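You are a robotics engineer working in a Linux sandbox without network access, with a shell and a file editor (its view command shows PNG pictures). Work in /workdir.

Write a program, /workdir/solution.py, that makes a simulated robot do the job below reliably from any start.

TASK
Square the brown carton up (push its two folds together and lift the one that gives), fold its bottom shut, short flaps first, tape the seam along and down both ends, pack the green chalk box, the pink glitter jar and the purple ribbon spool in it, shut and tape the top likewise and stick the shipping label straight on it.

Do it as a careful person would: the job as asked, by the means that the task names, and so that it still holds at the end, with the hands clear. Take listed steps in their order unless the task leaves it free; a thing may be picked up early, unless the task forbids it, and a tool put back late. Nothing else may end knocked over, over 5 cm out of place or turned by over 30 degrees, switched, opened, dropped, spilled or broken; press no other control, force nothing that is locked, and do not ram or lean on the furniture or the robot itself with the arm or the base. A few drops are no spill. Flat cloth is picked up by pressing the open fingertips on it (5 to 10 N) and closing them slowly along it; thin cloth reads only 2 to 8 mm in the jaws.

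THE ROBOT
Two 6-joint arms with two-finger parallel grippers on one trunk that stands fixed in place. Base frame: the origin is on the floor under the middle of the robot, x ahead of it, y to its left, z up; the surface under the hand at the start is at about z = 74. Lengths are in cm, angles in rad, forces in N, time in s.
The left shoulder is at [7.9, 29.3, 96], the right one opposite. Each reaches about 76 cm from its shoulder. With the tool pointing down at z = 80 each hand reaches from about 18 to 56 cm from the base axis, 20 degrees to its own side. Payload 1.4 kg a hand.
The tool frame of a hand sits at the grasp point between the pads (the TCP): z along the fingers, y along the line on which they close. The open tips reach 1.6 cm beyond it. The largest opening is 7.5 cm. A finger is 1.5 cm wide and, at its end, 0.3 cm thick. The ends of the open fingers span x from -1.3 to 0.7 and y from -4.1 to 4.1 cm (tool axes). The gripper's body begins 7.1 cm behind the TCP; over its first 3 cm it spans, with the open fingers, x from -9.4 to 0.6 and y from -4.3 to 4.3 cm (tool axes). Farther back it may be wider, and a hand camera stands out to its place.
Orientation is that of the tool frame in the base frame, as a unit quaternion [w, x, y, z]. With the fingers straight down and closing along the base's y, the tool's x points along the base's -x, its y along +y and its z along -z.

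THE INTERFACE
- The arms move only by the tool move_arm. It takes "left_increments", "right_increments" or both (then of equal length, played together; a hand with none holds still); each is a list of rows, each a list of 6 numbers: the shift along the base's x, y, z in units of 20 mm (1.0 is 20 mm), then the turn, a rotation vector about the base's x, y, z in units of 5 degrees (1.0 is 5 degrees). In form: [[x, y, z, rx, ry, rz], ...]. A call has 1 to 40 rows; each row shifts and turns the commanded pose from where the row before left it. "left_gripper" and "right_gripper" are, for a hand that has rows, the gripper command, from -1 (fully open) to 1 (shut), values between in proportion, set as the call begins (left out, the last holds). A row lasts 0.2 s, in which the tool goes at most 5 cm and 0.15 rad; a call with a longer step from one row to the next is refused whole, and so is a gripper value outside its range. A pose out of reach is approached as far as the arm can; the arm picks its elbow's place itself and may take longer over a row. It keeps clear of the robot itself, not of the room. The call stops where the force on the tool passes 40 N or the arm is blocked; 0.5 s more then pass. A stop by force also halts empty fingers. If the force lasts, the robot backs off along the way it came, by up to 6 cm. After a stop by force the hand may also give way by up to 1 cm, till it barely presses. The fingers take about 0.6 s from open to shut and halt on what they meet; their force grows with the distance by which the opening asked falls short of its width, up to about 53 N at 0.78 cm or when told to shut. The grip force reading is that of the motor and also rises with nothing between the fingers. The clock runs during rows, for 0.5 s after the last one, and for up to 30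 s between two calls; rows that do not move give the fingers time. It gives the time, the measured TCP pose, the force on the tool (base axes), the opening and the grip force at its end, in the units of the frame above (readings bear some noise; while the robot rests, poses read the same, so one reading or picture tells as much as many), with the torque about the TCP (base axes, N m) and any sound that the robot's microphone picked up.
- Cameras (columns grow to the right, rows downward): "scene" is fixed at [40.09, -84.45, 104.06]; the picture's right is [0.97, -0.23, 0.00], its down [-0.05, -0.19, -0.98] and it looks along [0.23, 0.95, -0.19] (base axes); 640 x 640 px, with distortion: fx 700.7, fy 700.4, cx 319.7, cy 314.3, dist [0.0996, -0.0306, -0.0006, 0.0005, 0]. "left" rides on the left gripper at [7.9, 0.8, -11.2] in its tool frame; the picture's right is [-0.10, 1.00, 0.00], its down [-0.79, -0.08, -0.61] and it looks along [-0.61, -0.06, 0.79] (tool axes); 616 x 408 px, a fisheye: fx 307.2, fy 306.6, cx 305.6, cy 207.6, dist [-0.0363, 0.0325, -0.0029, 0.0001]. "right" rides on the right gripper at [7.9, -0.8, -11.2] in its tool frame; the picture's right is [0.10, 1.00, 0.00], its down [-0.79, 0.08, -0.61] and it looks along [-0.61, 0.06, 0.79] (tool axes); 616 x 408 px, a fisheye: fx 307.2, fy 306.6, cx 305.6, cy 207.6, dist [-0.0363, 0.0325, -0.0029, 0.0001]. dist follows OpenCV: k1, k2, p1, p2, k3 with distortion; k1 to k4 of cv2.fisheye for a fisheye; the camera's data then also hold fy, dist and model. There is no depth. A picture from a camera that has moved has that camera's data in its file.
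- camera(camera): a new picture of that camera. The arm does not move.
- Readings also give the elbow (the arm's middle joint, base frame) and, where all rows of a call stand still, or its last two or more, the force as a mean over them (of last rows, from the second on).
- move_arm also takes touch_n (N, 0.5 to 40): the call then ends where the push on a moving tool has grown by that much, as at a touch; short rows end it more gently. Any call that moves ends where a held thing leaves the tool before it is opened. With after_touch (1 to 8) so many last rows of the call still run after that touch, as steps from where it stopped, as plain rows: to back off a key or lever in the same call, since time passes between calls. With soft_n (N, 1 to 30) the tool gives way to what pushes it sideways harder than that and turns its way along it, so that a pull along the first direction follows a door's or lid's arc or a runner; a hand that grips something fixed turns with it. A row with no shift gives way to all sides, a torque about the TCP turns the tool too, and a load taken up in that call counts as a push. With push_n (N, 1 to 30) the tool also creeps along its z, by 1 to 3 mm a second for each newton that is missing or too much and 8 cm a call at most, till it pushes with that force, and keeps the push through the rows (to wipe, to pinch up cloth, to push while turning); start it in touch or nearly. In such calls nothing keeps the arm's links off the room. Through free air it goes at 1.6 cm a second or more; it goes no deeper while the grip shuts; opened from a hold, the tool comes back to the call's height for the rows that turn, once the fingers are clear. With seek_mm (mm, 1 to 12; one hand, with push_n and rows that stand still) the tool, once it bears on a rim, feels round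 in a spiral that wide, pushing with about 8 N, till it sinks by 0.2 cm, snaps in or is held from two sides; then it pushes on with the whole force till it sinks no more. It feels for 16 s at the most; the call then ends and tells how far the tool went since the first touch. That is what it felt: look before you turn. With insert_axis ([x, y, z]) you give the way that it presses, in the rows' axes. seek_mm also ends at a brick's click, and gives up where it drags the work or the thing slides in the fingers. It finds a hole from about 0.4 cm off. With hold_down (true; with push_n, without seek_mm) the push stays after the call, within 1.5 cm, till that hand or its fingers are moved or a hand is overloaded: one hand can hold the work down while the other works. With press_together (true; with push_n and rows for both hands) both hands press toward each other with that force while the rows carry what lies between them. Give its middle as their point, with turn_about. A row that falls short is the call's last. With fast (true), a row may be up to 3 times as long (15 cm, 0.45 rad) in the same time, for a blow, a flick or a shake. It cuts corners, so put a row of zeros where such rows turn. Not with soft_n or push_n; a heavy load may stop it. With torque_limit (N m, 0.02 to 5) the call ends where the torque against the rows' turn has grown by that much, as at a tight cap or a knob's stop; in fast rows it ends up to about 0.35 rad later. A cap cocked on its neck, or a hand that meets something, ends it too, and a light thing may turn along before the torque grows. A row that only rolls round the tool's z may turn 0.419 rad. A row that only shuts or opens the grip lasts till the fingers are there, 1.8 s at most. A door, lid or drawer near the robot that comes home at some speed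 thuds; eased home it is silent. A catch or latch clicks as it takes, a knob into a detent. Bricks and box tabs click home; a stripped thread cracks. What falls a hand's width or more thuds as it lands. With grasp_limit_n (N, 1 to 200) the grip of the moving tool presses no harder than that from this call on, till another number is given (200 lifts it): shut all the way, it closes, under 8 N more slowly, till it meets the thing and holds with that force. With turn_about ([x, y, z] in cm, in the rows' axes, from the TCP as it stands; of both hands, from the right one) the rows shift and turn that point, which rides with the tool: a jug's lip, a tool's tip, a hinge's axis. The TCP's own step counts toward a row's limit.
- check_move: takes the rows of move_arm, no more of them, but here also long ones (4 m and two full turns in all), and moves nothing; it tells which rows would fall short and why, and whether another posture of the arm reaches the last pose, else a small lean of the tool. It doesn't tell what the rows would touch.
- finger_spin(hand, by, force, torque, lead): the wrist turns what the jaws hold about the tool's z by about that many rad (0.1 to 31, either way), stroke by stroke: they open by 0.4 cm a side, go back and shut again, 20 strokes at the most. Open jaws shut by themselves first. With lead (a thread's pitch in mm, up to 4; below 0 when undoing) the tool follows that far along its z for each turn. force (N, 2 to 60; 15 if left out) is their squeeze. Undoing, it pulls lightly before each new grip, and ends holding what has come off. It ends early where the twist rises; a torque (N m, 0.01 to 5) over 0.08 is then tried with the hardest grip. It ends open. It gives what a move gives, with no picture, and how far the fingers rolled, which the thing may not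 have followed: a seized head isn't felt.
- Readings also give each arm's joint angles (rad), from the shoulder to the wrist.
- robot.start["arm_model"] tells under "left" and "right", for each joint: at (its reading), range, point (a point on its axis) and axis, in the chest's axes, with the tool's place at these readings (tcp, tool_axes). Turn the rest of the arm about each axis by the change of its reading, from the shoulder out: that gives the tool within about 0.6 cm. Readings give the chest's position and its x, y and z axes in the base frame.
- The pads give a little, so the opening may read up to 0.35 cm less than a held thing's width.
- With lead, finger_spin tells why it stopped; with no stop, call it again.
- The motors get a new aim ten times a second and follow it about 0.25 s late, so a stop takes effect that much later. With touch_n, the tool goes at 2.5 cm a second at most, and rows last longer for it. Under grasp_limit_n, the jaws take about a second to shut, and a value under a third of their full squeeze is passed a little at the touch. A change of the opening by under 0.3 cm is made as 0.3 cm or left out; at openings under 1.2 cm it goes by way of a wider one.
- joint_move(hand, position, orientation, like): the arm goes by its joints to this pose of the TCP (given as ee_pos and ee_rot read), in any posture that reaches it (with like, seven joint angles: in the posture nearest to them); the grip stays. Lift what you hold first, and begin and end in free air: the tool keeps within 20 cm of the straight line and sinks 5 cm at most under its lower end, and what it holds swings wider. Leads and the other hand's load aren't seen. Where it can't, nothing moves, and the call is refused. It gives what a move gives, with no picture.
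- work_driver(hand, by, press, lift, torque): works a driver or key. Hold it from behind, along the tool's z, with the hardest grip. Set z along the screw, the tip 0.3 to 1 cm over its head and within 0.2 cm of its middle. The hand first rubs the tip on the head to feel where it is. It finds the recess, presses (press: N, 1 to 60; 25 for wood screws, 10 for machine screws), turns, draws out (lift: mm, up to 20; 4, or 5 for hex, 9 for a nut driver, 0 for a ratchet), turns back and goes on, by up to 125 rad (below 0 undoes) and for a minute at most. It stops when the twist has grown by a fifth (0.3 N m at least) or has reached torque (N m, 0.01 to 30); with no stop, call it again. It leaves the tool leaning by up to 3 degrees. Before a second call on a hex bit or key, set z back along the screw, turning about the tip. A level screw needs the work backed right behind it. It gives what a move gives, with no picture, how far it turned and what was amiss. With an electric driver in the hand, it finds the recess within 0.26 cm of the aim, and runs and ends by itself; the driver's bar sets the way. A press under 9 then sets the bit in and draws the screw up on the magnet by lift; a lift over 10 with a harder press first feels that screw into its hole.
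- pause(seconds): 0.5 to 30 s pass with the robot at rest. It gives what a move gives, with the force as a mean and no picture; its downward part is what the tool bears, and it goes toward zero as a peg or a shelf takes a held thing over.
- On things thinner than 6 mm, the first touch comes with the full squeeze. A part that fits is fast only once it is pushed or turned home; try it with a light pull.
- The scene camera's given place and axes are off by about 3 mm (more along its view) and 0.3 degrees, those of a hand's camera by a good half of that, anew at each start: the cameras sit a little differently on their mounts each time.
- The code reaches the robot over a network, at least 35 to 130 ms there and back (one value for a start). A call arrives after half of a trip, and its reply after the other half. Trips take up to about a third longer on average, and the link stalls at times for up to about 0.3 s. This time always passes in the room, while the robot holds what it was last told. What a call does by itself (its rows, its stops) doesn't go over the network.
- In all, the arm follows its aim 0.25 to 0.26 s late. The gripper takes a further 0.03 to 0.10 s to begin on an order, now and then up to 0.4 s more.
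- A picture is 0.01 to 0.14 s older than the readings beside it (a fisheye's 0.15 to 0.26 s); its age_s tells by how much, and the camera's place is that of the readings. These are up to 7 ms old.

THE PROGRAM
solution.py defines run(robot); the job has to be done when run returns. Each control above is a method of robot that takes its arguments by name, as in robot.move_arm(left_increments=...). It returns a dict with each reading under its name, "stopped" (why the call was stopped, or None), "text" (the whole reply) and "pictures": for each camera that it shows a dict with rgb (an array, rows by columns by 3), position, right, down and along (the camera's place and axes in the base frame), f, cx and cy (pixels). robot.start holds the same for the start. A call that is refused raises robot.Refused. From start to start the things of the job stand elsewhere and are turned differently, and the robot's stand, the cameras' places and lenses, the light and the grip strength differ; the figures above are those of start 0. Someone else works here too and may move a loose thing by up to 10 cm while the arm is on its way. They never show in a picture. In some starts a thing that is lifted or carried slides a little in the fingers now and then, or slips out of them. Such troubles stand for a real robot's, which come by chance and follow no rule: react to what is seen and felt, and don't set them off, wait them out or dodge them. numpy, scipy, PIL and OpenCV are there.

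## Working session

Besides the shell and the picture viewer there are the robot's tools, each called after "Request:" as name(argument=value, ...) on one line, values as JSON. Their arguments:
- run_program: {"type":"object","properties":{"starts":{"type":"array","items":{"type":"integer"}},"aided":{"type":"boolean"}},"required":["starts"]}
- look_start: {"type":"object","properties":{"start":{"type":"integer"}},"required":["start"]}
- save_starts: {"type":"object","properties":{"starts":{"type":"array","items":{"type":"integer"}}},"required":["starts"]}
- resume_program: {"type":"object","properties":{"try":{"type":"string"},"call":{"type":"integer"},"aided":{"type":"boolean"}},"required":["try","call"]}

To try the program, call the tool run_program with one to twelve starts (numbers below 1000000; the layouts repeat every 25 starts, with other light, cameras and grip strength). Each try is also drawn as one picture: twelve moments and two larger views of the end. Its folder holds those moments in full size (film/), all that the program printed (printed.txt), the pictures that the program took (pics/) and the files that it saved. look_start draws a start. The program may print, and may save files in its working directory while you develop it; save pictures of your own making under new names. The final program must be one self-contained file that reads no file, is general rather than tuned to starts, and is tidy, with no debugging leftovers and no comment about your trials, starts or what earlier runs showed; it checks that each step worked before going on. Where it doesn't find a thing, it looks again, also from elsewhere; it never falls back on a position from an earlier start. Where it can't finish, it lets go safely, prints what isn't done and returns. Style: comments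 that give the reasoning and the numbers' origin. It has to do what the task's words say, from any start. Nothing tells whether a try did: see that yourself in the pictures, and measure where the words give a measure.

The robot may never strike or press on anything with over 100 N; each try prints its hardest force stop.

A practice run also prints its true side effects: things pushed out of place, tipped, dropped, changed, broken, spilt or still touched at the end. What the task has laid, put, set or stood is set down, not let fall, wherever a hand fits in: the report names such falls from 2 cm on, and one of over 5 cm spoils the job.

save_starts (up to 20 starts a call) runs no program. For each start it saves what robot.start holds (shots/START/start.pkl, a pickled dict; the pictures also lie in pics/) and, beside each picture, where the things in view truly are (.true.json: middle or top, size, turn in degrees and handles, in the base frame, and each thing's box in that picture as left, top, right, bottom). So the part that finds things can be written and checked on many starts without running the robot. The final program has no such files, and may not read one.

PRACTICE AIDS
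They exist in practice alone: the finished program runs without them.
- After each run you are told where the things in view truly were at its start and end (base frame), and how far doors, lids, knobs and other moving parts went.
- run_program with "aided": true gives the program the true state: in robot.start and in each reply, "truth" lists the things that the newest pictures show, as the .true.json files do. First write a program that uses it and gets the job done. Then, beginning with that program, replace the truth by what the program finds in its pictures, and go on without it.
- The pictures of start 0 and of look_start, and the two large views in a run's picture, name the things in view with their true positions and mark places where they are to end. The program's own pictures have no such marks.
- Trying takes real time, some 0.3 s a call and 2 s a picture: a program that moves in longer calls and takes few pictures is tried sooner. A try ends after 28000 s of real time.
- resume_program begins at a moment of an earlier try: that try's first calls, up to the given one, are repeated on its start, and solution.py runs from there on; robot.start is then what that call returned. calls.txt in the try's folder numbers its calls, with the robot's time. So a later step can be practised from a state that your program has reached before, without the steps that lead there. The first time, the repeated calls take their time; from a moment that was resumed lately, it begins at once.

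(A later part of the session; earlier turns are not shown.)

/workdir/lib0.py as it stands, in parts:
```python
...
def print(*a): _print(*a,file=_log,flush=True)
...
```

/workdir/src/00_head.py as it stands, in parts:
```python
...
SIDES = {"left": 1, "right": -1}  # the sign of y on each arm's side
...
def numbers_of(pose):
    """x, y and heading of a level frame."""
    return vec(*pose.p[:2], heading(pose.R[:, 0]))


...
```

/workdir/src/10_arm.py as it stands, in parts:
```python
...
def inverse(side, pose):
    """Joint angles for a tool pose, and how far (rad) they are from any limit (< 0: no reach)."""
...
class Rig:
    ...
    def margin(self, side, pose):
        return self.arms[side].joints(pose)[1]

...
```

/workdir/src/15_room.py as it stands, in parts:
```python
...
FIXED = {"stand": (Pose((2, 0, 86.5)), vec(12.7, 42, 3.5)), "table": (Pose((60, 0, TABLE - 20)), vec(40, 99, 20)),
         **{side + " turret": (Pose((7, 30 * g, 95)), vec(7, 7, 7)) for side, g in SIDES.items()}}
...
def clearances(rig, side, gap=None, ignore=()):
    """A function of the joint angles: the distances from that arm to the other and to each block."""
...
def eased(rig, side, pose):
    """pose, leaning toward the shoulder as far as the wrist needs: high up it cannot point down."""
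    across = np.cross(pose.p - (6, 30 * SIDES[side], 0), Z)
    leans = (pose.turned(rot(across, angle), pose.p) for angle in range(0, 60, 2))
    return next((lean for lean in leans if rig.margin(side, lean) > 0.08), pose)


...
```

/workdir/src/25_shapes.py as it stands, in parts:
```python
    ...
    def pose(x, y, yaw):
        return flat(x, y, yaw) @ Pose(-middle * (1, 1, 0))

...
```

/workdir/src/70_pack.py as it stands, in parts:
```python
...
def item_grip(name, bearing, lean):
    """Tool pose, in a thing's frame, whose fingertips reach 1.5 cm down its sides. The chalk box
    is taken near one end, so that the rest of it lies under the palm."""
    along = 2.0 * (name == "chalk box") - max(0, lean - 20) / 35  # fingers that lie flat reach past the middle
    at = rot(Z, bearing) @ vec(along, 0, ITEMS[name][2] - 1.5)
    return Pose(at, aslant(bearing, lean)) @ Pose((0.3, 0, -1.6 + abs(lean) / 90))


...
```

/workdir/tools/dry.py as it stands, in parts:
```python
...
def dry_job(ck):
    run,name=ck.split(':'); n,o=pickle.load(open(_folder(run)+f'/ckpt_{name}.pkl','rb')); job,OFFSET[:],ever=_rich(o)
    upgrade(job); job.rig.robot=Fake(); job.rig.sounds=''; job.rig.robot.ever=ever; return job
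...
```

```bash
cd /workdir; grep -v '^ *#' runs/110_start152/log.txt | cut -c1-220 | head -60; cat src/70_pack.py; cat /tmp/rim?.log
```

```text
  sees flat carton [ 49.5 -18.4 108.3] 0.81 3
calibration 19 0.46 [ 50.5 -18.3 105.8]
  sees leaflet [ 86.7 -23.    0.9] 0.64 20
  sees feeder [66.3 15.2  4.6] 0.81 20
  sees gun [ 81.8 -51.6  20.2] 0.73 20
  sees chalk box [ 66.    2.6 -14.8] 0.7 20
  sees ribbon spool [51.9 23.   0. ] 0.61 20
  sees glitter jar [48.9  9.9  0. ] 0.56 20
offset [-0.6  0.3  0. ]
CKPT 1 39 76.9
===== 1 make room
  place to fold and tape [ 50.5 -13.  137. ] 1.08
  place to fold and tape [ 51. -16. 137.] 1.15
  place to pack [42.  0. 70.] -0.67
  stand 23 78 right [105, -1]
  place to square the carton [ 48. -16.  92.] 0.86
  CPU 39 30.43 MB 423
  hover 41 glitter jar [-0.1  0.1  0. ] 0.59
      err -0.5 -0.1 
  hover 44 glitter jar [-0.  -0.1  0. ] 0.56
      err -0.6 -0.0 
    glitter jar in box 28.1 1.1 11.3 tilt 0 in hand 0.1 0.1 1.7
  moves glitter jar left [48.7 10.   0. ] [42. 32. 20.] 3
TROUBLE the chalk box is out of reach ['clear_item:grip = take_item(rig, side, name, MOVING', 'take_item:grip = close_in(rig, side, name, choose,', 'close_in:grip = choose(rig.things[name])', 'choose:raise Trouble(f"the 
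  place to fold and tape [ 50.5 -13.  137. ] 1.08
  place to fold and tape [ 51. -16. 137.] 1.15
  place to pack [42.  0. 70.] -0.59
  stand 23 78 right [105, -1]
  place to square the carton [ 48. -16.  92.] 0.94
TROUBLE the chalk box is out of reach ['clear_item:grip = take_item(rig, side, name, MOVING', 'take_item:grip = close_in(rig, side, name, choose,', 'close_in:grip = choose(rig.things[name])', 'choose:raise Trouble(f"the 
  CPU 56 22.69 MB 423
  place to fold and tape [ 50.5 -13.  137. ] 1.08
  place to fold and tape [ 51. -16. 137.] 1.15
  place to pack [42.  0. 70.] -0.59
  stand 23 78 right [105, -1]
  place to square the carton [ 48. -16.  92.] 0.94
TROUBLE the chalk box is out of reach ['clear_item:grip = take_item(rig, side, name, MOVING', 'take_item:grip = close_in(rig, side, name, choose,', 'close_in:grip = choose(rig.things[name])', 'choose:raise Trouble(f"the 
  CPU 57 20.47 MB 423
  place to fold and tape [ 50.5 -13.  137. ] 1.08
  place to fold and tape [ 51. -16. 137.] 1.15
  place to pack [42.  0. 70.] -0.59
  stand 23 78 right [105, -1]
  place to square the carton [ 48. -16.  92.] 0.94
TROUBLE the chalk box is out of reach ['clear_item:grip = take_item(rig, side, name, MOVING', 'take_item:grip = close_in(rig, side, name, choose,', 'close_in:grip = choose(rig.things[name])', 'choose:raise Trouble(f"the 
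  CPU 58 20.33 MB 423
CKPT 12 59 206.7
===== 12 END


# ---------------------------------------------------------------- the things to pack
# Frame of each: origin under its middle, x along its length.

PACKING_LEANS, MOVING_LEANS = (-10, -20), (-20, -30, -10, 5, 20, 35, 48)


def packed(x, y, z, bearing, sideways, endways):
    return Pose((x, y, z), exp(np.radians([sideways, endways, 0])) @ rot(Z, bearing) @ DOWN)


# Where the tool lets each go, in the carton's frame. The hand with its camera is longer than the
# carton, so it leans away from the camera, which then clears the flaps.
# They stand in a row with the tall jar in the middle, where the short flaps do not reach down.
PACKED = {"chalk box": packed(-7.2, 0, 5.3, 0, -4, 11), "glitter jar": packed(2.0, -1.0, 5.7, 180, -7, -11),
          "ribbon spool": packed(7.2, 0.8, 5.7, 185, 4, -6)}


def item_grip(name, bearing, lean):
    """Tool pose, in a thing's frame, whose fingertips reach 1.5 cm down its sides. The chalk box
    is taken near one end, so that the rest of it lies under the palm."""
    along = 2.0 * (name == "chalk box") - max(0, lean - 20) / 35  # fingers that lie flat reach past the middle
    at = rot(Z, bearing) @ vec(along, 0, ITEMS[name][2] - 1.5)
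    return Pose(at, aslant(bearing, lean)) @ Pose((0.3, 0, -1.6 + abs(lean) / 90))


def grip_ease(rig, side, name, tool):
    if rig.margin(side, tool) < 0.02:
        return -1.0
    return min(1.5, ease(rig, side, [tool, eased(rig, side, tool + 6 * Z)], ignore=(name, "table", "other arm")))


def handiest(rig, side, name, pose, leans):
    """The ease of the best grip on a thing at pose, and that grip; of equals, the earlier lean."""
    best = (-9, None)
    for lean in leans:
        grips = [item_grip(name, bearing, lean) for bearing in range(0, 360, 180 if name == "chalk box" else 15)]
        option = max(((grip_ease(rig, side, name, pose @ grip), grip) for grip in grips), key=lambda option: option[0])
        if option[0] > best[0] + 0.1:
            best = option
        if best[0] > 1.0:
            break
    return best


def holding(rig, side, name):
    return -0.7 < rig.gap(side) - ITEMS[name][1] < 0.4


def check_hold(rig, side):
    name = rig.arms[side].holds[0]
    if not holding(rig, side, name):
        raise Trouble(f"lost the {name}")


def take_item(rig, side, name, leans):
    def choose(pose):
        score, grip = handiest(rig, side, name, pose, leans)
        if score < 0:
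            raise Trouble(f"the {name} is out of reach")
        return grip

    park(rig, OTHER[side])
    grip = close_in(rig, side, name, choose, 7.5)
    rig.grip(side, 0, grasp_limit_n=20)  # thirty times their weight, and short of denting them
    st(rig, name, side); showitem(rig, name, side)  # DEV
    if not holding(rig, side, name):
        raise Trouble(f"missed the {name}")
    del rig.room[name]
    arm = rig.arms[side]
    arm.holds = name, grip
    arm.held = placed(grip.inv(), np.array([(x * (ITEMS[name][0] - 4.6), 0, 1.5, 3.0) for x in (-0.5, 0.5)]))
    rise(rig, side, 6)
    check_hold(rig, side)
    return grip


def let_go(rig, side, height):
    arm = rig.arms[side]
    check_hold(rig, side)
    rig.grip(side, ITEMS[arm.holds[0]][1] + 0.9, grasp_limit_n=200)
    arm.empty()
    rise(rig, side, height, speed=1.2)


def set_down(rig, side, place):
    name, grip = rig.arms[side].holds
    travel(rig, side, eased(rig, side, place @ grip + 5 * Z))
    rig.go(side, place @ grip + 2 * Z)
    rig.settle(side)
    rig.go(side, place @ grip + -0.2 * Z, speed=0.5)
    let_go(rig, side, 6)
    put(rig, name, place)


def packing_way(rig, name, place):
    """Straight down, but a centimetre farther from the end wall till the thing is inside."""
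    inward = -np.sign(PACKED[name].p[0]) * (name != "glitter jar") * X
    return [eased(rig, "left", place @ (PACKED[name] + (h * Z + (h > 3) * inward))) for h in (18, 14, 11, 8, 5, 2.5, 0)]


def pack_item(rig, name, carton):
    take_item(rig, "left", name, PACKING_LEANS)
    way = packing_way(rig, name, carton.place)
    travel(rig, "left", way[0])
    confirm(rig, carton)
    rig.go("left", way[1])
    rig.settle("left")
    check_hold(rig, "left")
    rig.go("left", *way[2:], speed=0.8)
    st(rig, 'in', 'left'); showbox(rig); showitem(rig, name)  # DEV
    let_go(rig, "left", 16)
    showitem(rig, name)  # DEV
```

```bash
cd /workdir; cat src/15_room.py; grep -v '^ *#' runs/098_start102/log.txt | cut -c1-220 | head -40
```

```text
# ---------------------------------------------------------------- keeping clear
# Arms are clouds of balls (x, y, z, radius), measured on pictures of one hand taken by the
# other; everything else is a block: a pose and half sizes.

PALM_BALLS = np.array([(x, y, -7.4, 1.9) for x in (-0.8, -4.3, -7.8) for y in (-2.9, 0, 2.9)]
                      + [(-4.4, 0, z, 3.1) for z in (-10.5, -13.5, -16.5)]
                      + [(-7.5, 0, -10, 2.0), (1, 0, -12.5, 1), (3.5, 0, -12.5, 1), (6, 0, -12.5, 1), (8.7, 0, -12.2, 2.0)])
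FINGER_BALLS = np.array([(0.2, 0.1, 1.1, 0.5), (-0.8, 0.1, 1.1, 0.5), (-0.1, 0.3, -0.3, 0.85), (-1.5, 0.3, -0.3, 0.85),
                         (-0.4, 0.7, -2.2, 1.2), (-2.6, 0.7, -2.2, 1.2), (-0.6, 1.2, -5, 1.5), (-3, 1.2, -4.7, 1.5),
                         (-5.6, 1.2, -5.3, 1.5), (-8.1, 1.2, -6, 1.5)])
# The slab that carries both arms, with the margin that the robot keeps from it, their turrets and the table.
FIXED = {"stand": (Pose((2, 0, 86.5)), vec(12.7, 42, 3.5)), "table": (Pose((60, 0, TABLE - 20)), vec(40, 99, 20)),
         **{side + " turret": (Pose((7, 30 * g, 95)), vec(7, 7, 7)) for side, g in SIDES.items()}}


def hand_balls(gap):
    finger = FINGER_BALLS + (0, gap / 2, 0, 0)
    return np.vstack([finger, finger * (1, -1, 1, 1), PALM_BALLS])


def placed(pose, balls):
    return np.column_stack([pose(balls[:, :3]), balls[:, 3]])


def arm_balls(side, q, hand):
    """The hand's balls (tool frame), placed, then 4 of the wrist, 6 of the forearm and 4 of the upper
    arm. These are fitted to where check_move says that the arms would meet."""
    pose, (_, shoulder, elbow, wrist, hub, _), directions = chain(side, q)
    motor, end = hub + 6 * SIDES[side] * directions[4], wrist + 2 * unit(np.cross(wrist - elbow, directions[2]))
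    links = np.vstack([motor, np.linspace(hub, wrist, 3), np.linspace(end, elbow, 7)[1:], np.linspace(elbow, shoulder, 6)[1:-1]])
    return np.vstack([placed(pose, hand), np.column_stack([links, [3.7, 3.8, 4.4, 5.2] + [3.8] * 10])])


def to_block(balls, pose, half):
    beyond = np.abs((balls[:, :3] - pose.p) @ pose.R) - half
    return (np.linalg.norm(np.maximum(beyond, 0), axis=1) + np.minimum(beyond.max(1), 0) - balls[:, 3]).min()


def to_balls(a, b):
    return (cdist(a[:, :3], b[:, :3]) - a[:, 3:] - b[:, 3]).min()


def from_trunk(balls):
    return min(to_block(balls, *block) for name, block in FIXED.items() if name != "table")


def clearances(rig, side, gap=None, ignore=()):
    """A function of the joint angles: the distances from that arm to the other and to each block."""
    def balls(side, gap):
        return np.vstack([hand_balls(max(rig.gap(side), gap or 0)), rig.arms[side].held])

    other = OTHER[side]
    hand, there = balls(side, gap), arm_balls(other, inverse(other, rig.aim(other))[0], balls(other, 0))
    blocks = [block for name, block in {**FIXED, **rig.room}.items() if name not in ignore]
    if "other arm" in ignore:
        there = there[-1:]

    def distances(q):
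        here = arm_balls(side, q, hand)
        # The wrist stays well ahead of the turret's axis and of the robot: else the posture flips.
        wrist = here[len(hand) + 1:len(hand) + 4, :2] - (6, 30 * SIDES[side])
        ahead = min((wrist @ (np.cos(q[0]), -SIDES[side] * np.sin(q[0]))).min() - 9, wrist[0, 0])
        arms = min(to_balls(here, there), to_balls(here[:len(hand)], here[-4:])) - 1
        return np.array([ahead, arms] + [to_block(here[:-4], *block) for block in blocks])

    return distances


def route(distances, first, last, raised, berth):
    """Joint angles to pass on a free way: straight, else over the top by way of the raised
    postures (one list for each end), else where two random trees meet."""
    # An end that is nearer to something than berth sets its own bound.
    least = np.minimum(berth, np.minimum(distances(first), distances(last)) - 0.2)

    def free(a, b):
        parts = np.linspace(0, 1, int(np.abs(b - a).max() / 0.05) + 2)[1:]
        return all((distances(a + (b - a) * t) >= least).all() for t in np.r_[parts[::-4], parts])

    trees = [[[end]] + [[end, q] for q in ups if free(end, q)] for end, ups in zip((first, last), raised)]
    ways = sorted((a + b[::-1] for a in trees[0] for b in trees[1]), key=lambda way: np.abs(np.diff(way, axis=0)).sum())
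    for way in ways:
        if all(free(a, b) for a, b in zip(way, way[1:])):
            return way[1:]
    random = np.random.default_rng(0)
    for k in range(2000):
        mine, others = trees[k % 2], trees[1 - k % 2]
        branch = mine[random.integers(len(mine))]
        q = branch[-1] + random.normal(0, (0.15, 0.2, 0.2, 0.25, 0.25, 0.25)) + 0.15 * (others[0][0] - branch[-1])
        q = np.clip(q, LOW + 0.12, HIGH - 0.12)
        if q[2] < FORE_BEND + 0.3 or not free(branch[-1], q):
            continue
        mine.append(branch + [q])
        near = min(others, key=lambda b: np.abs(b[-1] - q).max())
        if free(q, near[-1]):
            way = (mine[-1] + near[::-1])[::1 if k % 2 == 0 else -1]
            kept, i = [], 0
            while i < len(way) - 1:
                i = next(j for j in range(len(way) - 1, i, -1) if j == i + 1 or free(way[i], way[j]))
                kept.append(way[i])
            return kept
    raise NoWay("found no free way for an arm")


def eased(rig, side, pose):
    """pose, leaning toward the shoulder as far as the wrist needs: high up it cannot point down."""
    across = np.cross(pose.p - (6, 30 * SIDES[side], 0), Z)
    leans = (pose.turned(rot(across, angle), pose.p) for angle in range(0, 60, 2))
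    return next((lean for lean in leans if rig.margin(side, lean) > 0.08), pose)


def ease(rig, side, poses, gap=7.5, ignore=()):
    """How comfortably an arm takes all these poses: the least of its distance from things (cm)
    and its joints' margin (tenths of a rad)."""
    least = 10 * min(rig.margin(side, pose) for pose in poses)
    if least > 0:
        distances = clearances(rig, side, gap, ignore)
        least = min(least, *(distances(inverse(side, pose)[0]).min() for pose in poses))
    return least


def rise(rig, side, by, **options):
    rig.go(side, *[eased(rig, side, rig.aim(side) + h * Z) for h in np.linspace(0, by, int(by / 3) + 2)[1:]], **options)


def travel(rig, side, pose, gap=None, rest=0, speed=3.2):
    """Takes one hand to pose through free air."""
    def raised(pose):
        q = inverse(side, pose)[0]
        ups = [inverse(side, pose + rise * Z) for rise in (4, 8, 14, 20)]
        return [up for up, margin in ups if margin > 0.1] + [q - (0, tilt, 0, 0, 0, 0) for tilt in (0.25, 0.5)]

    here, other = rig.aim(side), rig.arms[OTHER[side]]
    if other.aim is other.outlook and clearances(rig, side, gap)(inverse(side, pose)[0])[1] < 2:
        park(rig, other.side)
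    rig.arms[side].trim = np.zeros(6)  # it held for the last posture only
    # 2 cm covers the lag of the soft arms. If the robot finds that too near to itself, a wider way is taken.
    for berth in (2.0, 4.0, 6.0):
        path = [here]
        for q in route(clearances(rig, side, gap), inverse(side, here)[0], inverse(side, pose)[0], (raised(here), raised(pose)), berth):
            path += rig.swing(side, forward(side, q), speed=speed, start=path[-1])
        try:
            rig.play({side: path[1:]}, {side: gap}, rest=rest)
            return rig.catch_up(side)
        except Halted as why:
            if "would meet" not in str(why):
                raise
            reached = np.argmin([np.abs(inverse(side, step)[0] - rig.arms[side].read).max() for step in path])
            rig.play({side: path[:max(1, reached)][::-1]})
    raise NoWay("an arm would meet the robot")


def back_off(rig):
    """Ends all pushing and takes the hands out of touch; what they carry stays held."""
    def stepped(side, pose):
        with suppress(Halted):
            if rig.margin(side, pose) > 0.03:
                rig.go(side, pose, speed=1)
                if np.linalg.norm(rig.lag(side)) < 2:
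                    return True
                rig.go(side, rig.where(side))  # it is caught; pulling on would only wind the arm up
        return False

    for arm in rig.arms.values():
        arm.aim, arm.push, arm.trim = arm.where(), NO_PUSH, np.zeros(6)
    with suppress(Halted):
        rig.play({side: [rig.aim(side)] * 2 for side in SIDES})
    for side, arm in rig.arms.items():
        if not arm.holds and clearances(rig, side)(arm.read)[2:].min() < 1.5:
            with suppress(Halted):
                rig.grip(side, rig.gap(side) + 3, grasp_limit_n=200)
            stepped(side, arm.aim + -3 * arm.aim.R[:, 2])
    ways = {side: [way for way in product((-1, 0, 1), (-1, 0, 1), (0, 1)) if any(way)] for side in SIDES}
    for _, side in product(range(7), SIDES):
        if clearances(rig, side)(rig.arms[side].read)[1:].min() < 1.5:
            # Straight up, unless another way leads farther off the robot itself.
            from_robot = clearances(rig, side, ignore=("table", *rig.room))
            steps = {way: eased(rig, side, rig.aim(side) + 3 * unit(way)) for way in ways[side]}
            way = max(steps, key=lambda way: min(3, from_robot(inverse(side, steps[way])[0])[1:].min()) + unit(way)[2])
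            if not stepped(side, steps[way]):
                ways[side].remove(way)
  sees flat carton [ 49.  -19.1 107.2] 0.79 3
calibration 19 0.44 [ 50.5 -18.2 105.9]
  sees leaflet [ 86.5 -23.5   2.8] 0.66 20
  sees feeder [66.1 15.3  4.8] 0.84 20
  sees gun [ 82.  -51.4  20.3] 0.75 20
  sees chalk box [ 66.    2.7 -14.6] 0.71 20
  sees ribbon spool [51.6 23.   0. ] 0.61 20
  sees glitter jar [ 86.5 -32.9   0. ] 0.39 20
  sees glitter jar [48.5 10.4  0. ] 0.43 12
offset [-0.6  0.4  0. ]
CKPT 1 64 124.3
===== 1 make room
  place to fold and tape [ 50.5 -13.  137. ] 1.08
  place to fold and tape [ 51. -16. 137.] 1.15
  place to pack [42.  0. 70.] -0.62
  stand 23 80 right [105, -1]
  place to square the carton [ 48. -16.  92.] 0.86
  CPU 64 21.68 MB 482
  hover 67 glitter jar [ 0.2 -0.1  0. ] 0.59
      err -0.4 -0.2 
  hover 73 glitter jar [ 0.1 -0.1  0. ] 0.53
      err -0.4 -0.0 
    glitter jar in box 28.3 1.1 11.2 tilt 0 in hand -0.0 -0.1 1.7
  moves glitter jar left [48.7 10.2  0. ] [42. 32. 20.] 3
  hover 85 chalk box [-0.8  0.2 -0.6] 0.77
      err 0.6 0.3 yaw 0.8
  hover 91 chalk box [-1.1 -0.1  5.3] 0.79
      err 1.4 0.1 yaw 6.1
    chalk box in box 15.9 0.4 25.6 tilt 0 in hand -2.7 -0.2 2.9
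  moves chalk box left [ 65.2   3.1 -15.2] [52. 32.  0.] 3
  place to lay the gun [ 67.5 -50.8  36. ] 1.05
CKPT 2 101 207.9
===== 2 square the carton
  sees flat carton [ 50.3 -18.2 108.1] 0.87 3
  sees flat carton [ 47.3 -16.1  92.5] 0.92 3
{'left': array([18.6,  0.3, -0.1]), 'right': array([-18.4,  -0.2,   0.4])}
{'left': array([18.5,  0.3, -0.1]), 'right': array([-16. ,  -0.1,   0.5])}
{'left': array([18.6, -0.3, -0.3]), 'right': array([-16.3,  -0.1,   0.5])}
  ERR 135 right [0.088, -0.002, 0.027, 0.129] arc
      wall 6.0 B 0,0,0,0 T 0,0,0,0
```

```bash
cd /workdir; cat > /tmp/b.py <<'EOF'
exec(open('/workdir/tools/dry.py').read())
for run in ('110_start152:12','098_start102:1'):
  job=dry_job(run); rig=job.rig
  name='chalk box'; pose=rig.things[name]; print(numbers_of(pose), {n:np.round(numbers_of(p),1).tolist() for n,p in rig.things.items()})
  for side in SIDES:
    for lean in (-30,-20,-10,5,20,35,48,60):
        for bearing in (0,180):
            tool=pose@item_grip(name,bearing,lean); m=rig.margin(side,tool)
            if m>-0.3:
                names=['ahead','arm']+[n for n in {**FIXED,**rig.room} if n not in (name,'table')]
                D=np.min([clearances(rig,side,7.5,(name,'table','other arm'))(inverse(side,p)[0]) for p in (tool,eased(rig,side,tool+6*Z))],0)
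                print(side,lean,bearing,'m %.2f'%m,np.round(inverse(side,tool)[0],2),[(n,round(d,2)) for n,d in zip(names,D) if d<1.5])
EOF
python3 /tmp/b.py; cat /tmp/rim?.log; ls -la /tmp/rimset*
```

```text
[ 66.    2.6 -14.8] {'flat carton': [50.5, -18.3, 105.8], 'table': [72.4, -21.7, 1.0], 'leaflet': [86.7, -23.0, 0.9], 'feeder': [66.3, 15.2, 4.6], 'gun': [81.8, -51.6, 20.2], 'chalk box': [66.0, 2.6, -14.8], 'ribbon spool': [51.9, 23.0, 0.0], 'glitter jar': [42.0, 32.0, 0.0]}
left 35 180 m 0.07 [0.5 1.5 0.3 0.7 1.7 0.2] [('feeder', np.float64(-0.32))]
left 48 180 m 0.90 [0.5 1.2 1.1 0.1 1.7 0.1] [('feeder', np.float64(0.19))]
left 60 180 m 0.93 [ 0.5  1.1  1.3 -0.4  1.8  0.1] [('flat carton', np.float64(1.49)), ('feeder', np.float64(0.42))]
right 48 180 m -0.24 [0.6 1.6 0.2 0.7 2.2 0.7] [('flat carton', np.float64(0.85)), ('feeder', np.float64(1.31))]
right 60 180 m -0.00 [0.7 1.6 0.2 0.5 2.3 0.6] [('flat carton', np.float64(1.48)), ('feeder', np.float64(0.46))]
[ 66.    2.7 -14.6] {'flat carton': [50.5, -18.2, 105.9], 'table': [72.4, -21.7, 1.0], 'leaflet': [86.5, -23.5, 2.8], 'feeder': [66.1, 15.3, 4.8], 'gun': [82.0, -51.4, 20.3], 'chalk box': [66.0, 2.7, -14.6], 'ribbon spool': [51.6, 23.0, 0.0], 'glitter jar': [48.5, 10.4, 0.0]}
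left 35 180 m 0.06 [0.5 1.4 0.4 0.7 1.7 0.2] [('feeder', np.float64(-0.34)), ('glitter jar', np.float64(1.33))]
left 48 180 m 0.90 [0.5 1.2 1.1 0.  1.7 0.1] [('feeder', np.float64(0.16)), ('glitter jar', np.float64(-0.95))]
left 60 180 m 0.93 [ 0.5  1.1  1.3 -0.4  1.8  0.1] [('flat carton', np.float64(1.48)), ('feeder', np.float64(0.39)), ('glitter jar', np.float64(-0.81))]
right 48 180 m -0.27 [0.6 1.6 0.2 0.7 2.2 0.7] [('flat carton', np.float64(0.84)), ('feeder', np.float64(1.34)), ('glitter jar', np.float64(0.53))]
right 60 180 m -0.03 [0.7 1.6 0.2 0.5 2.3 0.6] [('flat carton', np.float64(1.47)), ('feeder', np.float64(0.41)), ('glitter jar', np.float64(-0.8))]
-rw-r--r-- 1 agent agent  1537 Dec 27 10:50 /tmp/rimset.py
-rw-r--r-- 1 agent agent 20834 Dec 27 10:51 /tmp/rimset0.pkl
-rw-r--r-- 1 agent agent 20825 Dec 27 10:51 /tmp/rimset1.pkl
```

```bash
cd /workdir; grep -v '^ *#' runs/110_start153/log.txt | cut -c1-200 | sed -n '/===== 6/,$p' | grep -v '^      err' | head -150
```

```text
===== 6 turn it over
  catch up 296 right True [1.4 0.4 6.5] [ 7.9 -7.4 -1.5]
  !! margin 298 right -0.4 [-0.1  1.5  0.2  1.6  0.5  0.5]
  !! margin 299 right -0.4 [-0.1  1.5  0.2  1.6  0.5  0.5]
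  !! margin 300 right -0.48 [-0.1  1.4  0.2  1.7  0.5  0.5]
  ERR 301 right [0.013, 0.099, -0.212, 0.095] carry
  !! margin 301 right -0.39 [-0.1  1.4  0.2  1.6  0.5  0.6]
  ERR 302 right [0.027, -0.106, 0.142, -0.211] carry
  ERR 303 right [0.029, -0.038, 0.205, -0.264] carry
  STOP 304 stopped in row 3 (left hand): the arm was blocked (hand on something outside); the commanded pose is now the measured one
TROUBLE stopped in row 3 (left hand): the arm was blocked (hand on something outside); the commanded pose is now the measured one ['quarter_turn:carry(last, 0.5, 0)', 'carry:rig.play({side: [rig.aim(s
  ERR 309 right [-0.0, 0.048, -0.095, 0.164] stepped
  ERR 311 right [-0.0, 0.01, -0.077, 0.129] stepped
  ERR 312 right [-0.0, 0.013, -0.081, 0.138] stepped
  catch up 313 left False [-0.1  0.4 -1. ] [-0.9  2.4 -1. ]
  catch up 315 right False [ 0.5  0.  -1.2] [-1.4 -3.3  0.5]
  confirm [-0.7  1.   1. ] 0.94 0.9
CKPT 7 351 728.9
===== 7 pack it
  confirm [0.1 1.7 2. ] 0.96 0.88
  hover 367 chalk box [ 0.8 -0.4 -1.1] 0.72
  hover 373 chalk box [ 0.3 -0.  -1.2] 0.84
    chalk box in box 30.5 7.5 1.1 tilt 0 in hand -0.5 0.8 0.8
    chalk box in box -4.9 0.5 4.2 tilt 5 in hand -1.7 0.7 0.6
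    chalk box in box -4.9 0.4 1.8 tilt 0 in hand -5.1 2.0 18.8
  hover 392 glitter jar None 0.0
  sees glitter jar [38.5 16.7  0. ] 0.48 2
  hover 398 glitter jar [-0. -0.  0.] 0.52
  hover 404 glitter jar [ 0.1 -0.   0. ] 0.47
    glitter jar in box 14.8 8.3 1.8 tilt 0 in hand 1.0 0.9 1.7
    glitter jar in box 2.2 -0.5 4.4 tilt 8 in hand -0.8 -0.9 1.1
    glitter jar in box 1.9 -0.9 2.3 tilt 7 in hand -4.9 -2.3 18.5
  hover 423 ribbon spool [-0.   0.1  0. ] 0.66
  hover 429 ribbon spool [ 0.1 -0.1  0. ] 0.61
    ribbon spool in box 25.9 20.0 1.3 tilt 0 in hand -0.7 -2.1 1.1
    ribbon spool in box 7.2 1.4 4.5 tilt 5 in hand -0.6 -1.1 1.2
    ribbon spool in box 7.2 1.4 2.1 tilt 0 in hand -2.4 -2.1 19.2
CKPT 8 445 902.8
===== 8 fold its top
  confirm [0.  1.5 2.4] 0.9 0.84
  confirm [ 0.   1.3 -1.6] 0.96 0.91
  ERR 474 left [0.001, 0.066, -0.04, 0.132] fold_short
TROUBLE the flaps do not stay folded []
TROUBLE the flaps do not stay folded []
TROUBLE the flaps do not stay folded []
TROUBLE the flaps do not stay folded []
  sees gun [ 53.6 -72.4  12.5] 0.79 2
  hover 947 gun [0.1 0.4 0.4] 0.81
  hover 953 gun [0.3 0.1 0. ] 0.8
    gun centre off 0.5 -0.3 -0.5 yaw 14.0 tilt 0
    gun centre off 0.3 -0.1 -0.2 yaw 31.0 tilt 1
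  sees gun [ 68.3 -49.2  28. ] 0.74 2
CKPT 12 968 1871.8
===== 12 END
```

```bash
cd /workdir; cat src/35_carton.py src/40_box.py src/50_flaps.py
```

```text
# ---------------------------------------------------------------- the squared carton
# Its place is a frame on the table under its middle: x along the seams and toward the left
# arm, y toward the robot. Its working end faces up, or, while it lies, the robot.

HALF = vec(10.35, 7.33, 5.28)  # half of the shut carton's outer size
FLAP = 7.0
CREASE = 5.1  # from the middle to the long flaps' creases; the short ones' are 0.4 nearer
OPEN_HALF = CREASE + FLAP


class Carton:
    def __init__(self, place):
        self.place, self.lying, self.shear = place, True, 0.0
        self.flaps = np.zeros(4)  # at the working end: left, right, near, far; 0 is open, 90 shut
        self.taped, self.sealed = False, False  # whether that end is taped, and whether the other is
        self.labelled = False
        self.was = None  # the carton as it was before a move that has not been checked yet

    def expect(self, **state):
        """Notes what the move that now begins should make of it."""
        self.was = copy(self)
        vars(self).update(state)

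    def middle(self):
        return self.place + Z * (HALF[1] * cosd(self.shear) if self.lying else HALF[2] if self.sealed else OPEN_HALF)

    def lid(self):
        """The frame level with the creases of the upper long flaps."""
        return self.middle() + CREASE * Z

    def top(self):
        """The frame on the upper face of the shut flaps."""
        return self.middle() + HALF[2] * Z

    def parts(self):
        body = self.middle() @ Pose(R=rot(X, -90 * self.lying))
        along, across, sheets = 10.3 * X, 7.3 * vec(sind(self.shear), cosd(self.shear), 0), []
        for out, side, crease, angle in zip((along, -along, across, -across), (across, across, along, along),
                                            (4.7, 4.7, CREASE, CREASE), self.flaps):
            sheets.append([out + g * side + z * Z for g in (1, -1) for z in (CREASE, -CREASE)])
            for end, angle in ((1, angle), (-1, 90 * self.sealed)):
                flap = FLAP * (end * Z * cosd(angle) - unit(out) * sind(angle))
                sheets.append([out + g * (side - 0.65 * unit(side)) + end * crease * Z + t * flap for g in (1, -1) for t in (0, 1)])
        return [(body(sheet), "card") for sheet in sheets]

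    def block(self):
        corners = self.place.inv()(np.vstack([sheet for sheet, _ in self.parts()]))
        return self.place @ Pose((corners.max(0) + corners.min(0)) / 2), np.ptp(corners, axis=0) / 2

    def fitted(self, views):
        """A copy with place, shear and flaps corrected to the outline in the views, and how well it fits."""
        def model(x, y, yaw, shear):
            seen.place, seen.shear = flat(x, y, yaw), np.clip(shear, -15, 15)  # it springs back to within 10 degrees
            return seen.parts()

        def with_flap(k, angle):
            seen.flaps[k] = angle
            # A flap that is seen against card only keeps the angle it is meant to have.
            return sum(patch.evidence(seen.parts()) for patch in patches) - 6 * abs(angle - self.flaps[k])

        seen, patches = copy(self), patches_of(views, self.middle().p, 25)
        seen.flaps, seen.was = self.flaps.copy(), None
        (x, y, yaw), before = numbers_of(self.place), self.place
        numbers, _ = fit(patches, model, [(x, y, yaw, self.shear)], vec(3, 3, 10, 8))
        for _ in range(2):
            # On a long way the fit may lose its heading, and the carton may leave the patches.
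            if not alike(flat(*numbers[:3]), before, 3, 15):
                before = seen.place = flat(*numbers[:3])
                patches = patches_of(views, seen.middle().p, 25)
                numbers, _ = fit(patches, model, [(*numbers[:2], yaw + turn, self.shear) for turn in range(-60, 61, 30)], vec(3, 3, 10, 8))
        if not self.lying:
            numbers[2] = 100 + wrap(numbers[2] - 100, 180)  # standing, it looks the same from both sides
        model(*numbers)
        # The short flaps stay shut under a creased long one, and all of them under the tape.
        for k in range(4 if self.taped else 2 * (self.flaps[2:].max() > 20), 4):
            seen.flaps[k] = max(range(-20, 101, 5), key=lambda angle: with_flap(k, angle))
        numbers, quality = fit(patches, model, [numbers], vec(0.7, 0.7, 3, 3))
        model(*numbers)
        return seen, quality


def see_carton(rig, carton):
    """Measures the carton from the fixed camera and from each free hand; returns the pictures.
    Its last move may have failed, so it is also tried as it was before."""
    rig.room["carton"] = carton.block()
    hands = [outlooks(rig, side, carton.middle().p, (37, 45), (35, 55), ["carton"]) for side in SIDES if not rig.arms[side].holds]
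    views = []
    for _ in range(3):
        views = [view for hand in hands for view in islice(hand, 1)] + [rig.look("scene")] + views[:len(hands)]
        for view in views if "gun" in rig.room else ():  # its roll has the card's hue
            view.hide([placed(rig.things["gun"], GUN_BALLS)])
        seen, quality = max((guess.fitted(views) for guess in (carton, carton.was) if guess), key=lambda found: found[1])
        compare(rig, seen, quality, views)  # DEV
        # A true fit agrees in 80 % of the pixels or more. A false one needs all the shear it may have, or the brown floor.
        if quality > 0.75 and abs(seen.shear) < 14 and on_table(rig, seen.place.p[None]) > 0:
            vars(carton).update(vars(seen))
            rig.room["carton"] = carton.block()
            return views
    raise Trouble("the carton does not look as it should")


def confirm_place(rig, place, middle, parts_at, gain):
    """With the hands about to touch the carton: makes sure that nobody has moved it meanwhile, which would
    show as a gain in agreement at another place. An alarm that a closer look has disproved is not repeated."""
    patches = patches_of([rig.look("scene")], middle, 25)
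    if patches and not (rig.doubted and alike(rig.doubted, place, 1.5, 5)):
        numbers, quality = fit(patches, lambda *numbers: parts_at(flat(*numbers)), [numbers_of(place)], vec(3, 3, 10))
        note("  confirm", numbers - numbers_of(place), quality, agreement(patches, parts_at(place)))  # DEV
        if quality > agreement(patches, parts_at(place)) + gain and not alike(flat(*numbers), place, 2, 7):
            rig.doubted = place
            raise Trouble("the carton has been moved")


def confirm(rig, carton):
    parts = posed(carton.place.inv(), carton.parts())
    confirm_place(rig, carton.place, carton.middle().p, lambda place: posed(place, parts), 0.16)


# ---------------------------------------------------------------- moving the carton

# Side, splay and flip, as for pinch; in all of them the wide side of the palm is clear of the carton.
FLAP_PINCHES = ([("left", splay, 1) for splay in (120, 130, 135)] + [("right", splay, -1) for splay in (55, 85, 105)]
                + [("right", splay, 1) for splay in (80, 100, 120)])


def pinch(pitch, splay, flip):
    """Tool pose, about the lying carton's middle, that pinches the upper long flap halfway along,
    the fingers pitch degrees off the flap's plane and splay degrees off the crease."""
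    lean = vec(0, -cosd(pitch), -sind(pitch))
    return Pose(vec(0, CREASE, 7.15) - 3.5 * lean, axes(X * cosd(splay) + lean * sind(splay), y=flip * np.cross(lean, X)))


def standing_way(rig, carton, place):
    """How a hand takes the lying carton by a flap and stands it on its far end at place: the side
    and the tool's poses, or None. No wrist can turn all of the quarter turn, so the flap bends a
    little at the start. Hanging from it, the carton sags by some 16 degrees; it lands on its near
    edge and is tipped upright over that, which takes the hand farther."""
    lying, foot = carton.middle(), HALF[2] if carton.sealed else OPEN_HALF
    stood, sag = place @ Pose(R=rot(X, 90)) + foot * Z, (foot + CREASE + 3.5) * sind(16) * place.R[:, 1]
    corners = np.array([(0, y, z) for y in (-foot, OPEN_HALF) for z in (-HALF[1], HALF[1])])

    def tilted(angle):
        return stood.turned(rot(place.R[:, 0], angle - 90), place(HALF[1] * Y))

    def fits(side, pose):
        return rig.margin(side, pose) > 0.06 and from_trunk(arm_balls(side, inverse(side, pose)[0], hand_balls(6))[:-8]) > 1.0

    options = []
    for side, *grasp in FLAP_PINCHES:
        low = next((p for p in range(20, 50, 3) if all(fits(side, lying @ pinch(p, *grasp) + (back * lying.R[:, 1] - 1.8 * Z)) for back in (0, 7))), 0)
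        high = next((p for p in range(90, 60, -2) if fits(side, tilted(p) @ pinch(0, *grasp) + (sag + 4 * Z))
                     and fits(side, stood @ pinch(p - 90, *grasp) + 4 * Z)), 0)
        if low and high:
            options.append((2 * high - low, low, high, side, grasp))
    for _, low, high, side, grasp in sorted(options, reverse=True):
        first, level, lift = lying @ pinch(low, *grasp), (0.6 - 3.5 * sind(low)) * Z, []
        for t in np.linspace(0, 1, 21)[1:]:
            pose = lying.toward(tilted(high) + sag, t)
            pose += (TABLE + 4.0 * min(1, 2 * t) - pose(corners)[:, 2].min()) * Z
            lift.append(pose @ pinch(low * max(0, 1 - 1.5 * t) ** 1.5, *grasp))
        if all(rig.margin(side, pose) > 0.02 for pose in lift):
            note("  stand", low, high, side, grasp)  # DEV
            return side, [first + (7 * lying.R[:, 1] + level), first + level, first + Z, *lift,
                          tilted(high) @ pinch(0, *grasp), stood @ pinch(high - 90, *grasp)]
    return None


def stand_up(rig, carton, places):
    """Stands the carton up at the first of the places that a hand can manage."""
    for place in places:
        if way := standing_way(rig, carton, place):
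            break
    else:
        raise Trouble("no hand can stand the carton up")
    side, (before, around, shut, *lift, on_edge, stood) = way
    park(rig, OTHER[side])
    travel(rig, side, before, gap=6.0)
    confirm(rig, carton)
    rig.go(side, around, speed=1.2)
    rig.go(side, shut, speed=0.6, gap=0, rest=1)
    st(rig, 'shut', side)  # DEV
    carton.expect(place=place, lying=False)
    rig.play({side: lift})
    rig.go(side, on_edge, stood, speed=0.7)
    rig.grip(side, 4)
    rig.shift(side, -2 * stood.R[:, 2], speed=1)
    rise(rig, side, 7, speed=1.2)


def flap_grips(height):
    """Pinches, in the standing carton's frame, of the near long flap whose crease is at that height."""
    return [Pose((x, 7.15, height + FLAP - 2.3), aslant(bearing, lean)) for lean in (0, 10, -10, 20, -20) for x in (0, -4, 4) for bearing in (0, 180)]


def carry_carton(rig, carton, goal):
    """Pinches the near long flap of the open carton and takes the carton toward goal, as far as the
    wrist can turn, with its far edge just trailing on the table."""
    park(rig, "left")
    for part in (1, 0.6, 0.35):
        way = [carton.place.toward(goal, t) for t in np.linspace(0, part, 16)]
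        score, grip = max(((min(0.8, ease(rig, "right", [pose @ grip for pose in way[::5]], 5, ["carton"])), grip)
                           for grip in flap_grips(carton.lid().p[2] - TABLE)), key=lambda option: option[0])
        if score > 0.3:
            break
    else:
        raise Trouble("the right hand cannot reach the carton's flap")
    travel(rig, "right", eased(rig, "right", way[0] @ grip + 6 * Z), gap=5.0)
    confirm(rig, carton)
    rig.go("right", way[0] @ grip, speed=1.2)
    rig.grip("right", 0)
    carton.expect(place=way[-1])
    rig.play({"right": [pose @ grip + 0.8 * Z for pose in way] + [way[-1] @ grip]})
    rig.grip("right", 4.0)
    rise(rig, "right", 6)


def pivot_grip(side, lying, out=0.0):
    """Tool pose, about a point of an end wall, that touches it with one corner of one fingertip;
    the finger's edges stand off by some 20 degrees, or a crease would catch on them."""
    splay, pitch, roll, tip = ((72, 30, 30, (0.7, -2.3, 1.6)) if side == "right" else
                               (29, 120, 148, (-1.3, -2.3, 1.6)) if lying else (29, 90, 212, (-1.3, 2.3, 1.6)))
    inward = -SIDES[side] * X
    fingers = inward * cosd(splay) - (Y * cosd(pitch) + Z * sind(pitch)) * sind(splay)
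    return tip_at(-(HALF[0] + out) * inward, axes(fingers, x=inward) @ rot(Z, roll), vec(*tip))


def turning_way(carton, goal):
    """Where the line between the two pivots is as the carton is taken, lifted and set down at goal.
    The pivots lie to the robot's side of its middle, so that its weight turns it."""
    hold, foot = (vec(3.4, 0), -HALF[[2, 1]]) if carton.lying else (vec(4.5, -0.5), -vec(HALF[1], OPEN_HALF))
    first = carton.middle() @ Pose((0, *hold))
    high = TABLE + np.hypot(*(hold - foot)) + 1.2
    last = goal @ Pose((0, -hold[1], hold[0] - foot[0] - 0.3))
    return first, first + (high - first.p[2]) * Z, last + (high - last.p[2]) * Z, last


def quarter_turn(rig, carton, goal):
    """Lifts the carton between two fingertips set on its end walls: it swings a quarter turn,
    top away from the robot, and is set down so. Two fingers a side would bind and slip."""
    (first, high, over, last), lying = turning_way(carton, goal), carton.lying

    def carry(pose, speed, squeeze=6.0, rest=0):
        ends = {side: pose @ pivot_grip(side, lying, -0.3) for side in SIDES}
        count = int(np.linalg.norm(ends["left"].p - rig.aim("left").p) / speed) + 3
        rig.play({side: [rig.aim(side).toward(ends[side], (k + 1) / count) for k in range(count)] for side in SIDES},
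                 pushes={side: squeeze * (0.08 * Z - g * pose.R[:, 0]) for side, g in SIDES.items()}, rest=rest)
        showpivots(rig, pose)  # DEV

    for side in SIDES:
        travel(rig, side, first @ pivot_grip(side, lying, 3), gap=4.0)
    confirm(rig, carton)
    carry(first, 0.5, 0)
    carry(first, 0.5)
    carton.expect(place=goal, lying=not lying, flaps=np.zeros(4), taped=False, sealed=True)
    carry(high, 0.4, rest=4)
    carry(over, 0.8)
    carry(last, 0.4)
    carry(last, 0.5, 0)
    rig.play({side: rig.line(side, last @ pivot_grip(side, lying, 3), speed=0.7) for side in SIDES})


# ---------------------------------------------------------------- flaps
# Tool poses are in the carton's lid frame.

OVERBEND = 138  # a crease that is held there for some seconds springs back to about level


def straddle(side, angle):
    """The jaws' opening on a short flap. The left hand leans away from it, so that a flap that lags
    would jam between its fingers unless they are well apart; later they must clear the other hand."""
    return 3.5 if side == "right" else np.interp(angle, (55, 105), (5.0, 3.0))


def short_flap_axes(side, angle):
    """The ways along a short flap at that angle, away from its crease, and across it, as it folds."""
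    inward = -SIDES[side] * X
    return inward * sind(angle) + Z * cosd(angle), inward * cosd(angle) - Z * sind(angle)


def short_flap_tool(side, angle):
    """The tool on a short flap at that angle, 5.4 cm from its crease. The fingers straddle the flap and
    one pad pushes: on anything slipperier the tube slides askew. The hands lean apart as they draw near."""
    along, across = short_flap_axes(side, angle)
    point = vec(10.17 * SIDES[side], 0, -0.4) + 5.4 * along - 0.2 * across
    if side == "right":
        R = rot(Y, np.interp(angle, (45, 80), (0, -8))) @ aslant(95, np.interp(angle, (0, 60, 90, 150), (33, 25, 25, 22)))
    else:  # it has to lean toward its shoulder, so it rolls to keep its flank off the wall
        R = aslant(0, np.interp(angle, (0, 45, 85, 115, 138), (40, 36, 38, 38, 28))) @ rot(Z, np.interp(angle, (45, 120), (90, 20)))
    return tip_at(point, R, vec(0.2, -straddle(side, angle) / 2, 1.6))


def fold_short(rig, carton):
    """Both hands fold both short flaps at once, so that their pushes on the light carton cancel."""
    lid, first = carton.lid(), dict(zip(SIDES, np.clip(carton.flaps[:2] - 8, 0, 80)))

    def angle(side, stage):  # a flap that is partly folded already has less far to go
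        return np.interp(stage, (0, OVERBEND), (first[side], OVERBEND))

    def at(side, stage, out=0.0):
        return lid @ (short_flap_tool(side, angle(side, stage)) + SIDES[side] * out * X)

    def gaps(stage):
        return {side: straddle(side, angle(side, stage)) for side in SIDES}

    def push(side, stage):
        """A new crease is a spring up to 25 degrees and then yields to some 5 N; a worked one to half of that."""
        usual = np.interp(stage, (9, 17, 26, 45, 75, 105), (2.6, 4.2, 5.2, 5.2, 4.2, 3.6)) * (1 if first[side] < 15 else 0.5)
        along, across = short_flap_axes(side, angle(side, stage))
        return lid.R @ (extra[side][0] * along + np.clip(usual + extra[side][1], 1, 8.5 if stage < 100 else 6) * across)

    # The fingers come down wide open, some 3 cm to either side of the flaps' edges, from above the long flaps.
    for side in SIDES:
        travel(rig, side, eased(rig, side, at(side, 0, 2) + (9.4 - 5.4 * cosd(first[side])) * Z), gap=6.0)
    rig.settle(*SIDES, within=0.3)
    confirm(rig, carton)
    rig.play({side: rig.line(side, at(side, 0, 2), speed=0.8) for side in SIDES})
    st(rig, 'astride')  # DEV
    if max(rig.lag(side)[2] for side in SIDES) > 1.0:
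        raise Trouble("a finger has landed on a flap")
    rig.play({side: rig.line(side, at(side, 0), speed=0.4) for side in SIDES}, gaps(0))
    now, extra = 0, {side: np.zeros(2) for side in SIDES}
    for goal in (9, 17, 26, 35, 45, 58, 75, 105, OVERBEND):
        for _ in range(3):
            stages = np.linspace(now, goal, max(3, int((goal - now) / 5)) + 1)[1:]
            rig.play({side: [at(side, stage) for stage in stages] for side in SIDES}, gaps(goal), {side: push(side, goal) for side in SIDES})
            # A hand that lags pushes harder: the arm yields 1 cm to 1.2 N across the fingers. One that
            # slides toward the crease, and so loses its lever, also pushes away from that.
            now, behind = goal, {side: -np.array(short_flap_axes(side, angle(side, goal))) @ lid.R.T @ rig.lag(side) for side in SIDES}
            for side in SIDES:
                extra[side] = np.clip(extra[side] + np.clip(1.2 * behind[side] - (0.6, 0), -1.5, 2), (0, -4), (2, 4))
            showbox(rig, f'{goal} behind {[f1(b) for b in behind.values()]} X {[f1(b) for b in extra.values()]} ' + polar_note(rig, lid, {s: angle(s, goal) for s in SIDES}))  # DEV
            worst = max(lag[1] for lag in behind.values())
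            if worst < (0.6 if goal < 50 else 0.9):
                break
        if worst > 1.6 + (goal == OVERBEND):  # the last few degrees do not matter
            break  # a flap has caught; the next look shows what is left to do
    else:
        carton.flaps[:2] = 90
        rig.robot.pause(seconds=8)
    back = np.linspace(now - 8, 85 if now == OVERBEND else 0, 7)
    rig.play({side: [at(side, stage) for stage in back] for side in SIDES}, pushes=dict.fromkeys(SIDES, NO_PUSH))
    rig.play({side: rig.line(side, eased(rig, side, rig.aim(side) + (3 * Z - 5 * rig.aim(side).R[:, 2]))) for side in SIDES})


def long_flap_tool(g, angle, back=0.0):
    """The left hand pinching the left upper corner of a long flap (g = 1: the near one)."""
    along = -g * Y * sind(angle) + Z * cosd(angle)
    fingers = -X * cosd(17) - along * sind(17)
    return Pose(vec(9.0, 7.15 * g, 0) + 5.4 * along - back * fingers, axes(fingers, x=-along))


def crease_long(rig, carton, g):
    """Rolls a long flap in; it springs back to 40 degrees. A pinch turns it by torque alone,
    where a push from the side would slide the light carton away."""
    k = 2 if g > 0 else 3
    lid, first = carton.lid() @ Pose((7.3 * g * sind(carton.shear), 0, 0)), np.clip(carton.flaps[k], -10, 30)

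    def through(*angles):
        return {"left": [lid @ long_flap_tool(g, angle) for angle in np.linspace(*angles)]}

    park(rig, "right")
    travel(rig, "left", lid @ long_flap_tool(g, first, 5), gap=5.0)
    confirm(rig, carton)
    rig.go("left", lid @ long_flap_tool(g, first), speed=1.0)
    rig.grip("left", 0)
    st(rig, 'shut', 'left')  # DEV
    rig.play(through(first, first, 2), pushes={"left": -3.8 * Z})
    with suppress(Halted):  # near its body the robot may deny the last few degrees
        rig.play(through(first, 76, 20))
    rig.robot.pause(seconds=2.5)
    showbox(rig)  # DEV
    carton.flaps[k] = 40
    rig.play(through(70, 46, 7), pushes={"left": NO_PUSH})
    rig.grip("left", 3.0)
    rig.go("left", lid @ long_flap_tool(g, 46, 5), speed=1.2)


EDGE = vec(0.5, 0, 1.6)  # the fingertips' straight edge, which touches when the hand leans its way

HOLD = 11.5  # N; the creases yield to about 10, and at 14 the robot takes the arm for blocked


def holding_tool(z, lean):
    return tip_at(vec(6.5, 0, z), aslant(0, lean + max(0, z - 2)), EDGE)


def hold_shut(rig, carton):
    """Presses both creased long flaps down with the left hand's fingers, one on each."""
    lid = carton.lid()
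    # The steeper the hand, the less its soft wrist bends.
    lean = next((lean for lean in range(28, 36, 2) if all(rig.margin("left", lid @ holding_tool(z, lean)) > 0.1 for z in (2, 7.5))), 36)
    travel(rig, "left", lid @ holding_tool(7.5, lean), gap=7.5)
    confirm(rig, carton)
    rig.go("left", lid @ holding_tool(3.5, lean), speed=0.7)
    rig.go("left", lid @ holding_tool(2, lean), speed=0.4, gap=4.0, push=-4 * Z)
    # The fingers now stay as they are: closing, they would drag one flap over the other.
    rig.go("left", lid @ holding_tool(0.2, lean), speed=0.25, push=-HOLD * Z, rest=3)
    st(rig, f'down {lean}', 'left'); showbox(rig)  # DEV
    if (rig.where("left")(EDGE) - lid.p)[2] > 1.6:
        raise Trouble("the long flaps do not go down")
```

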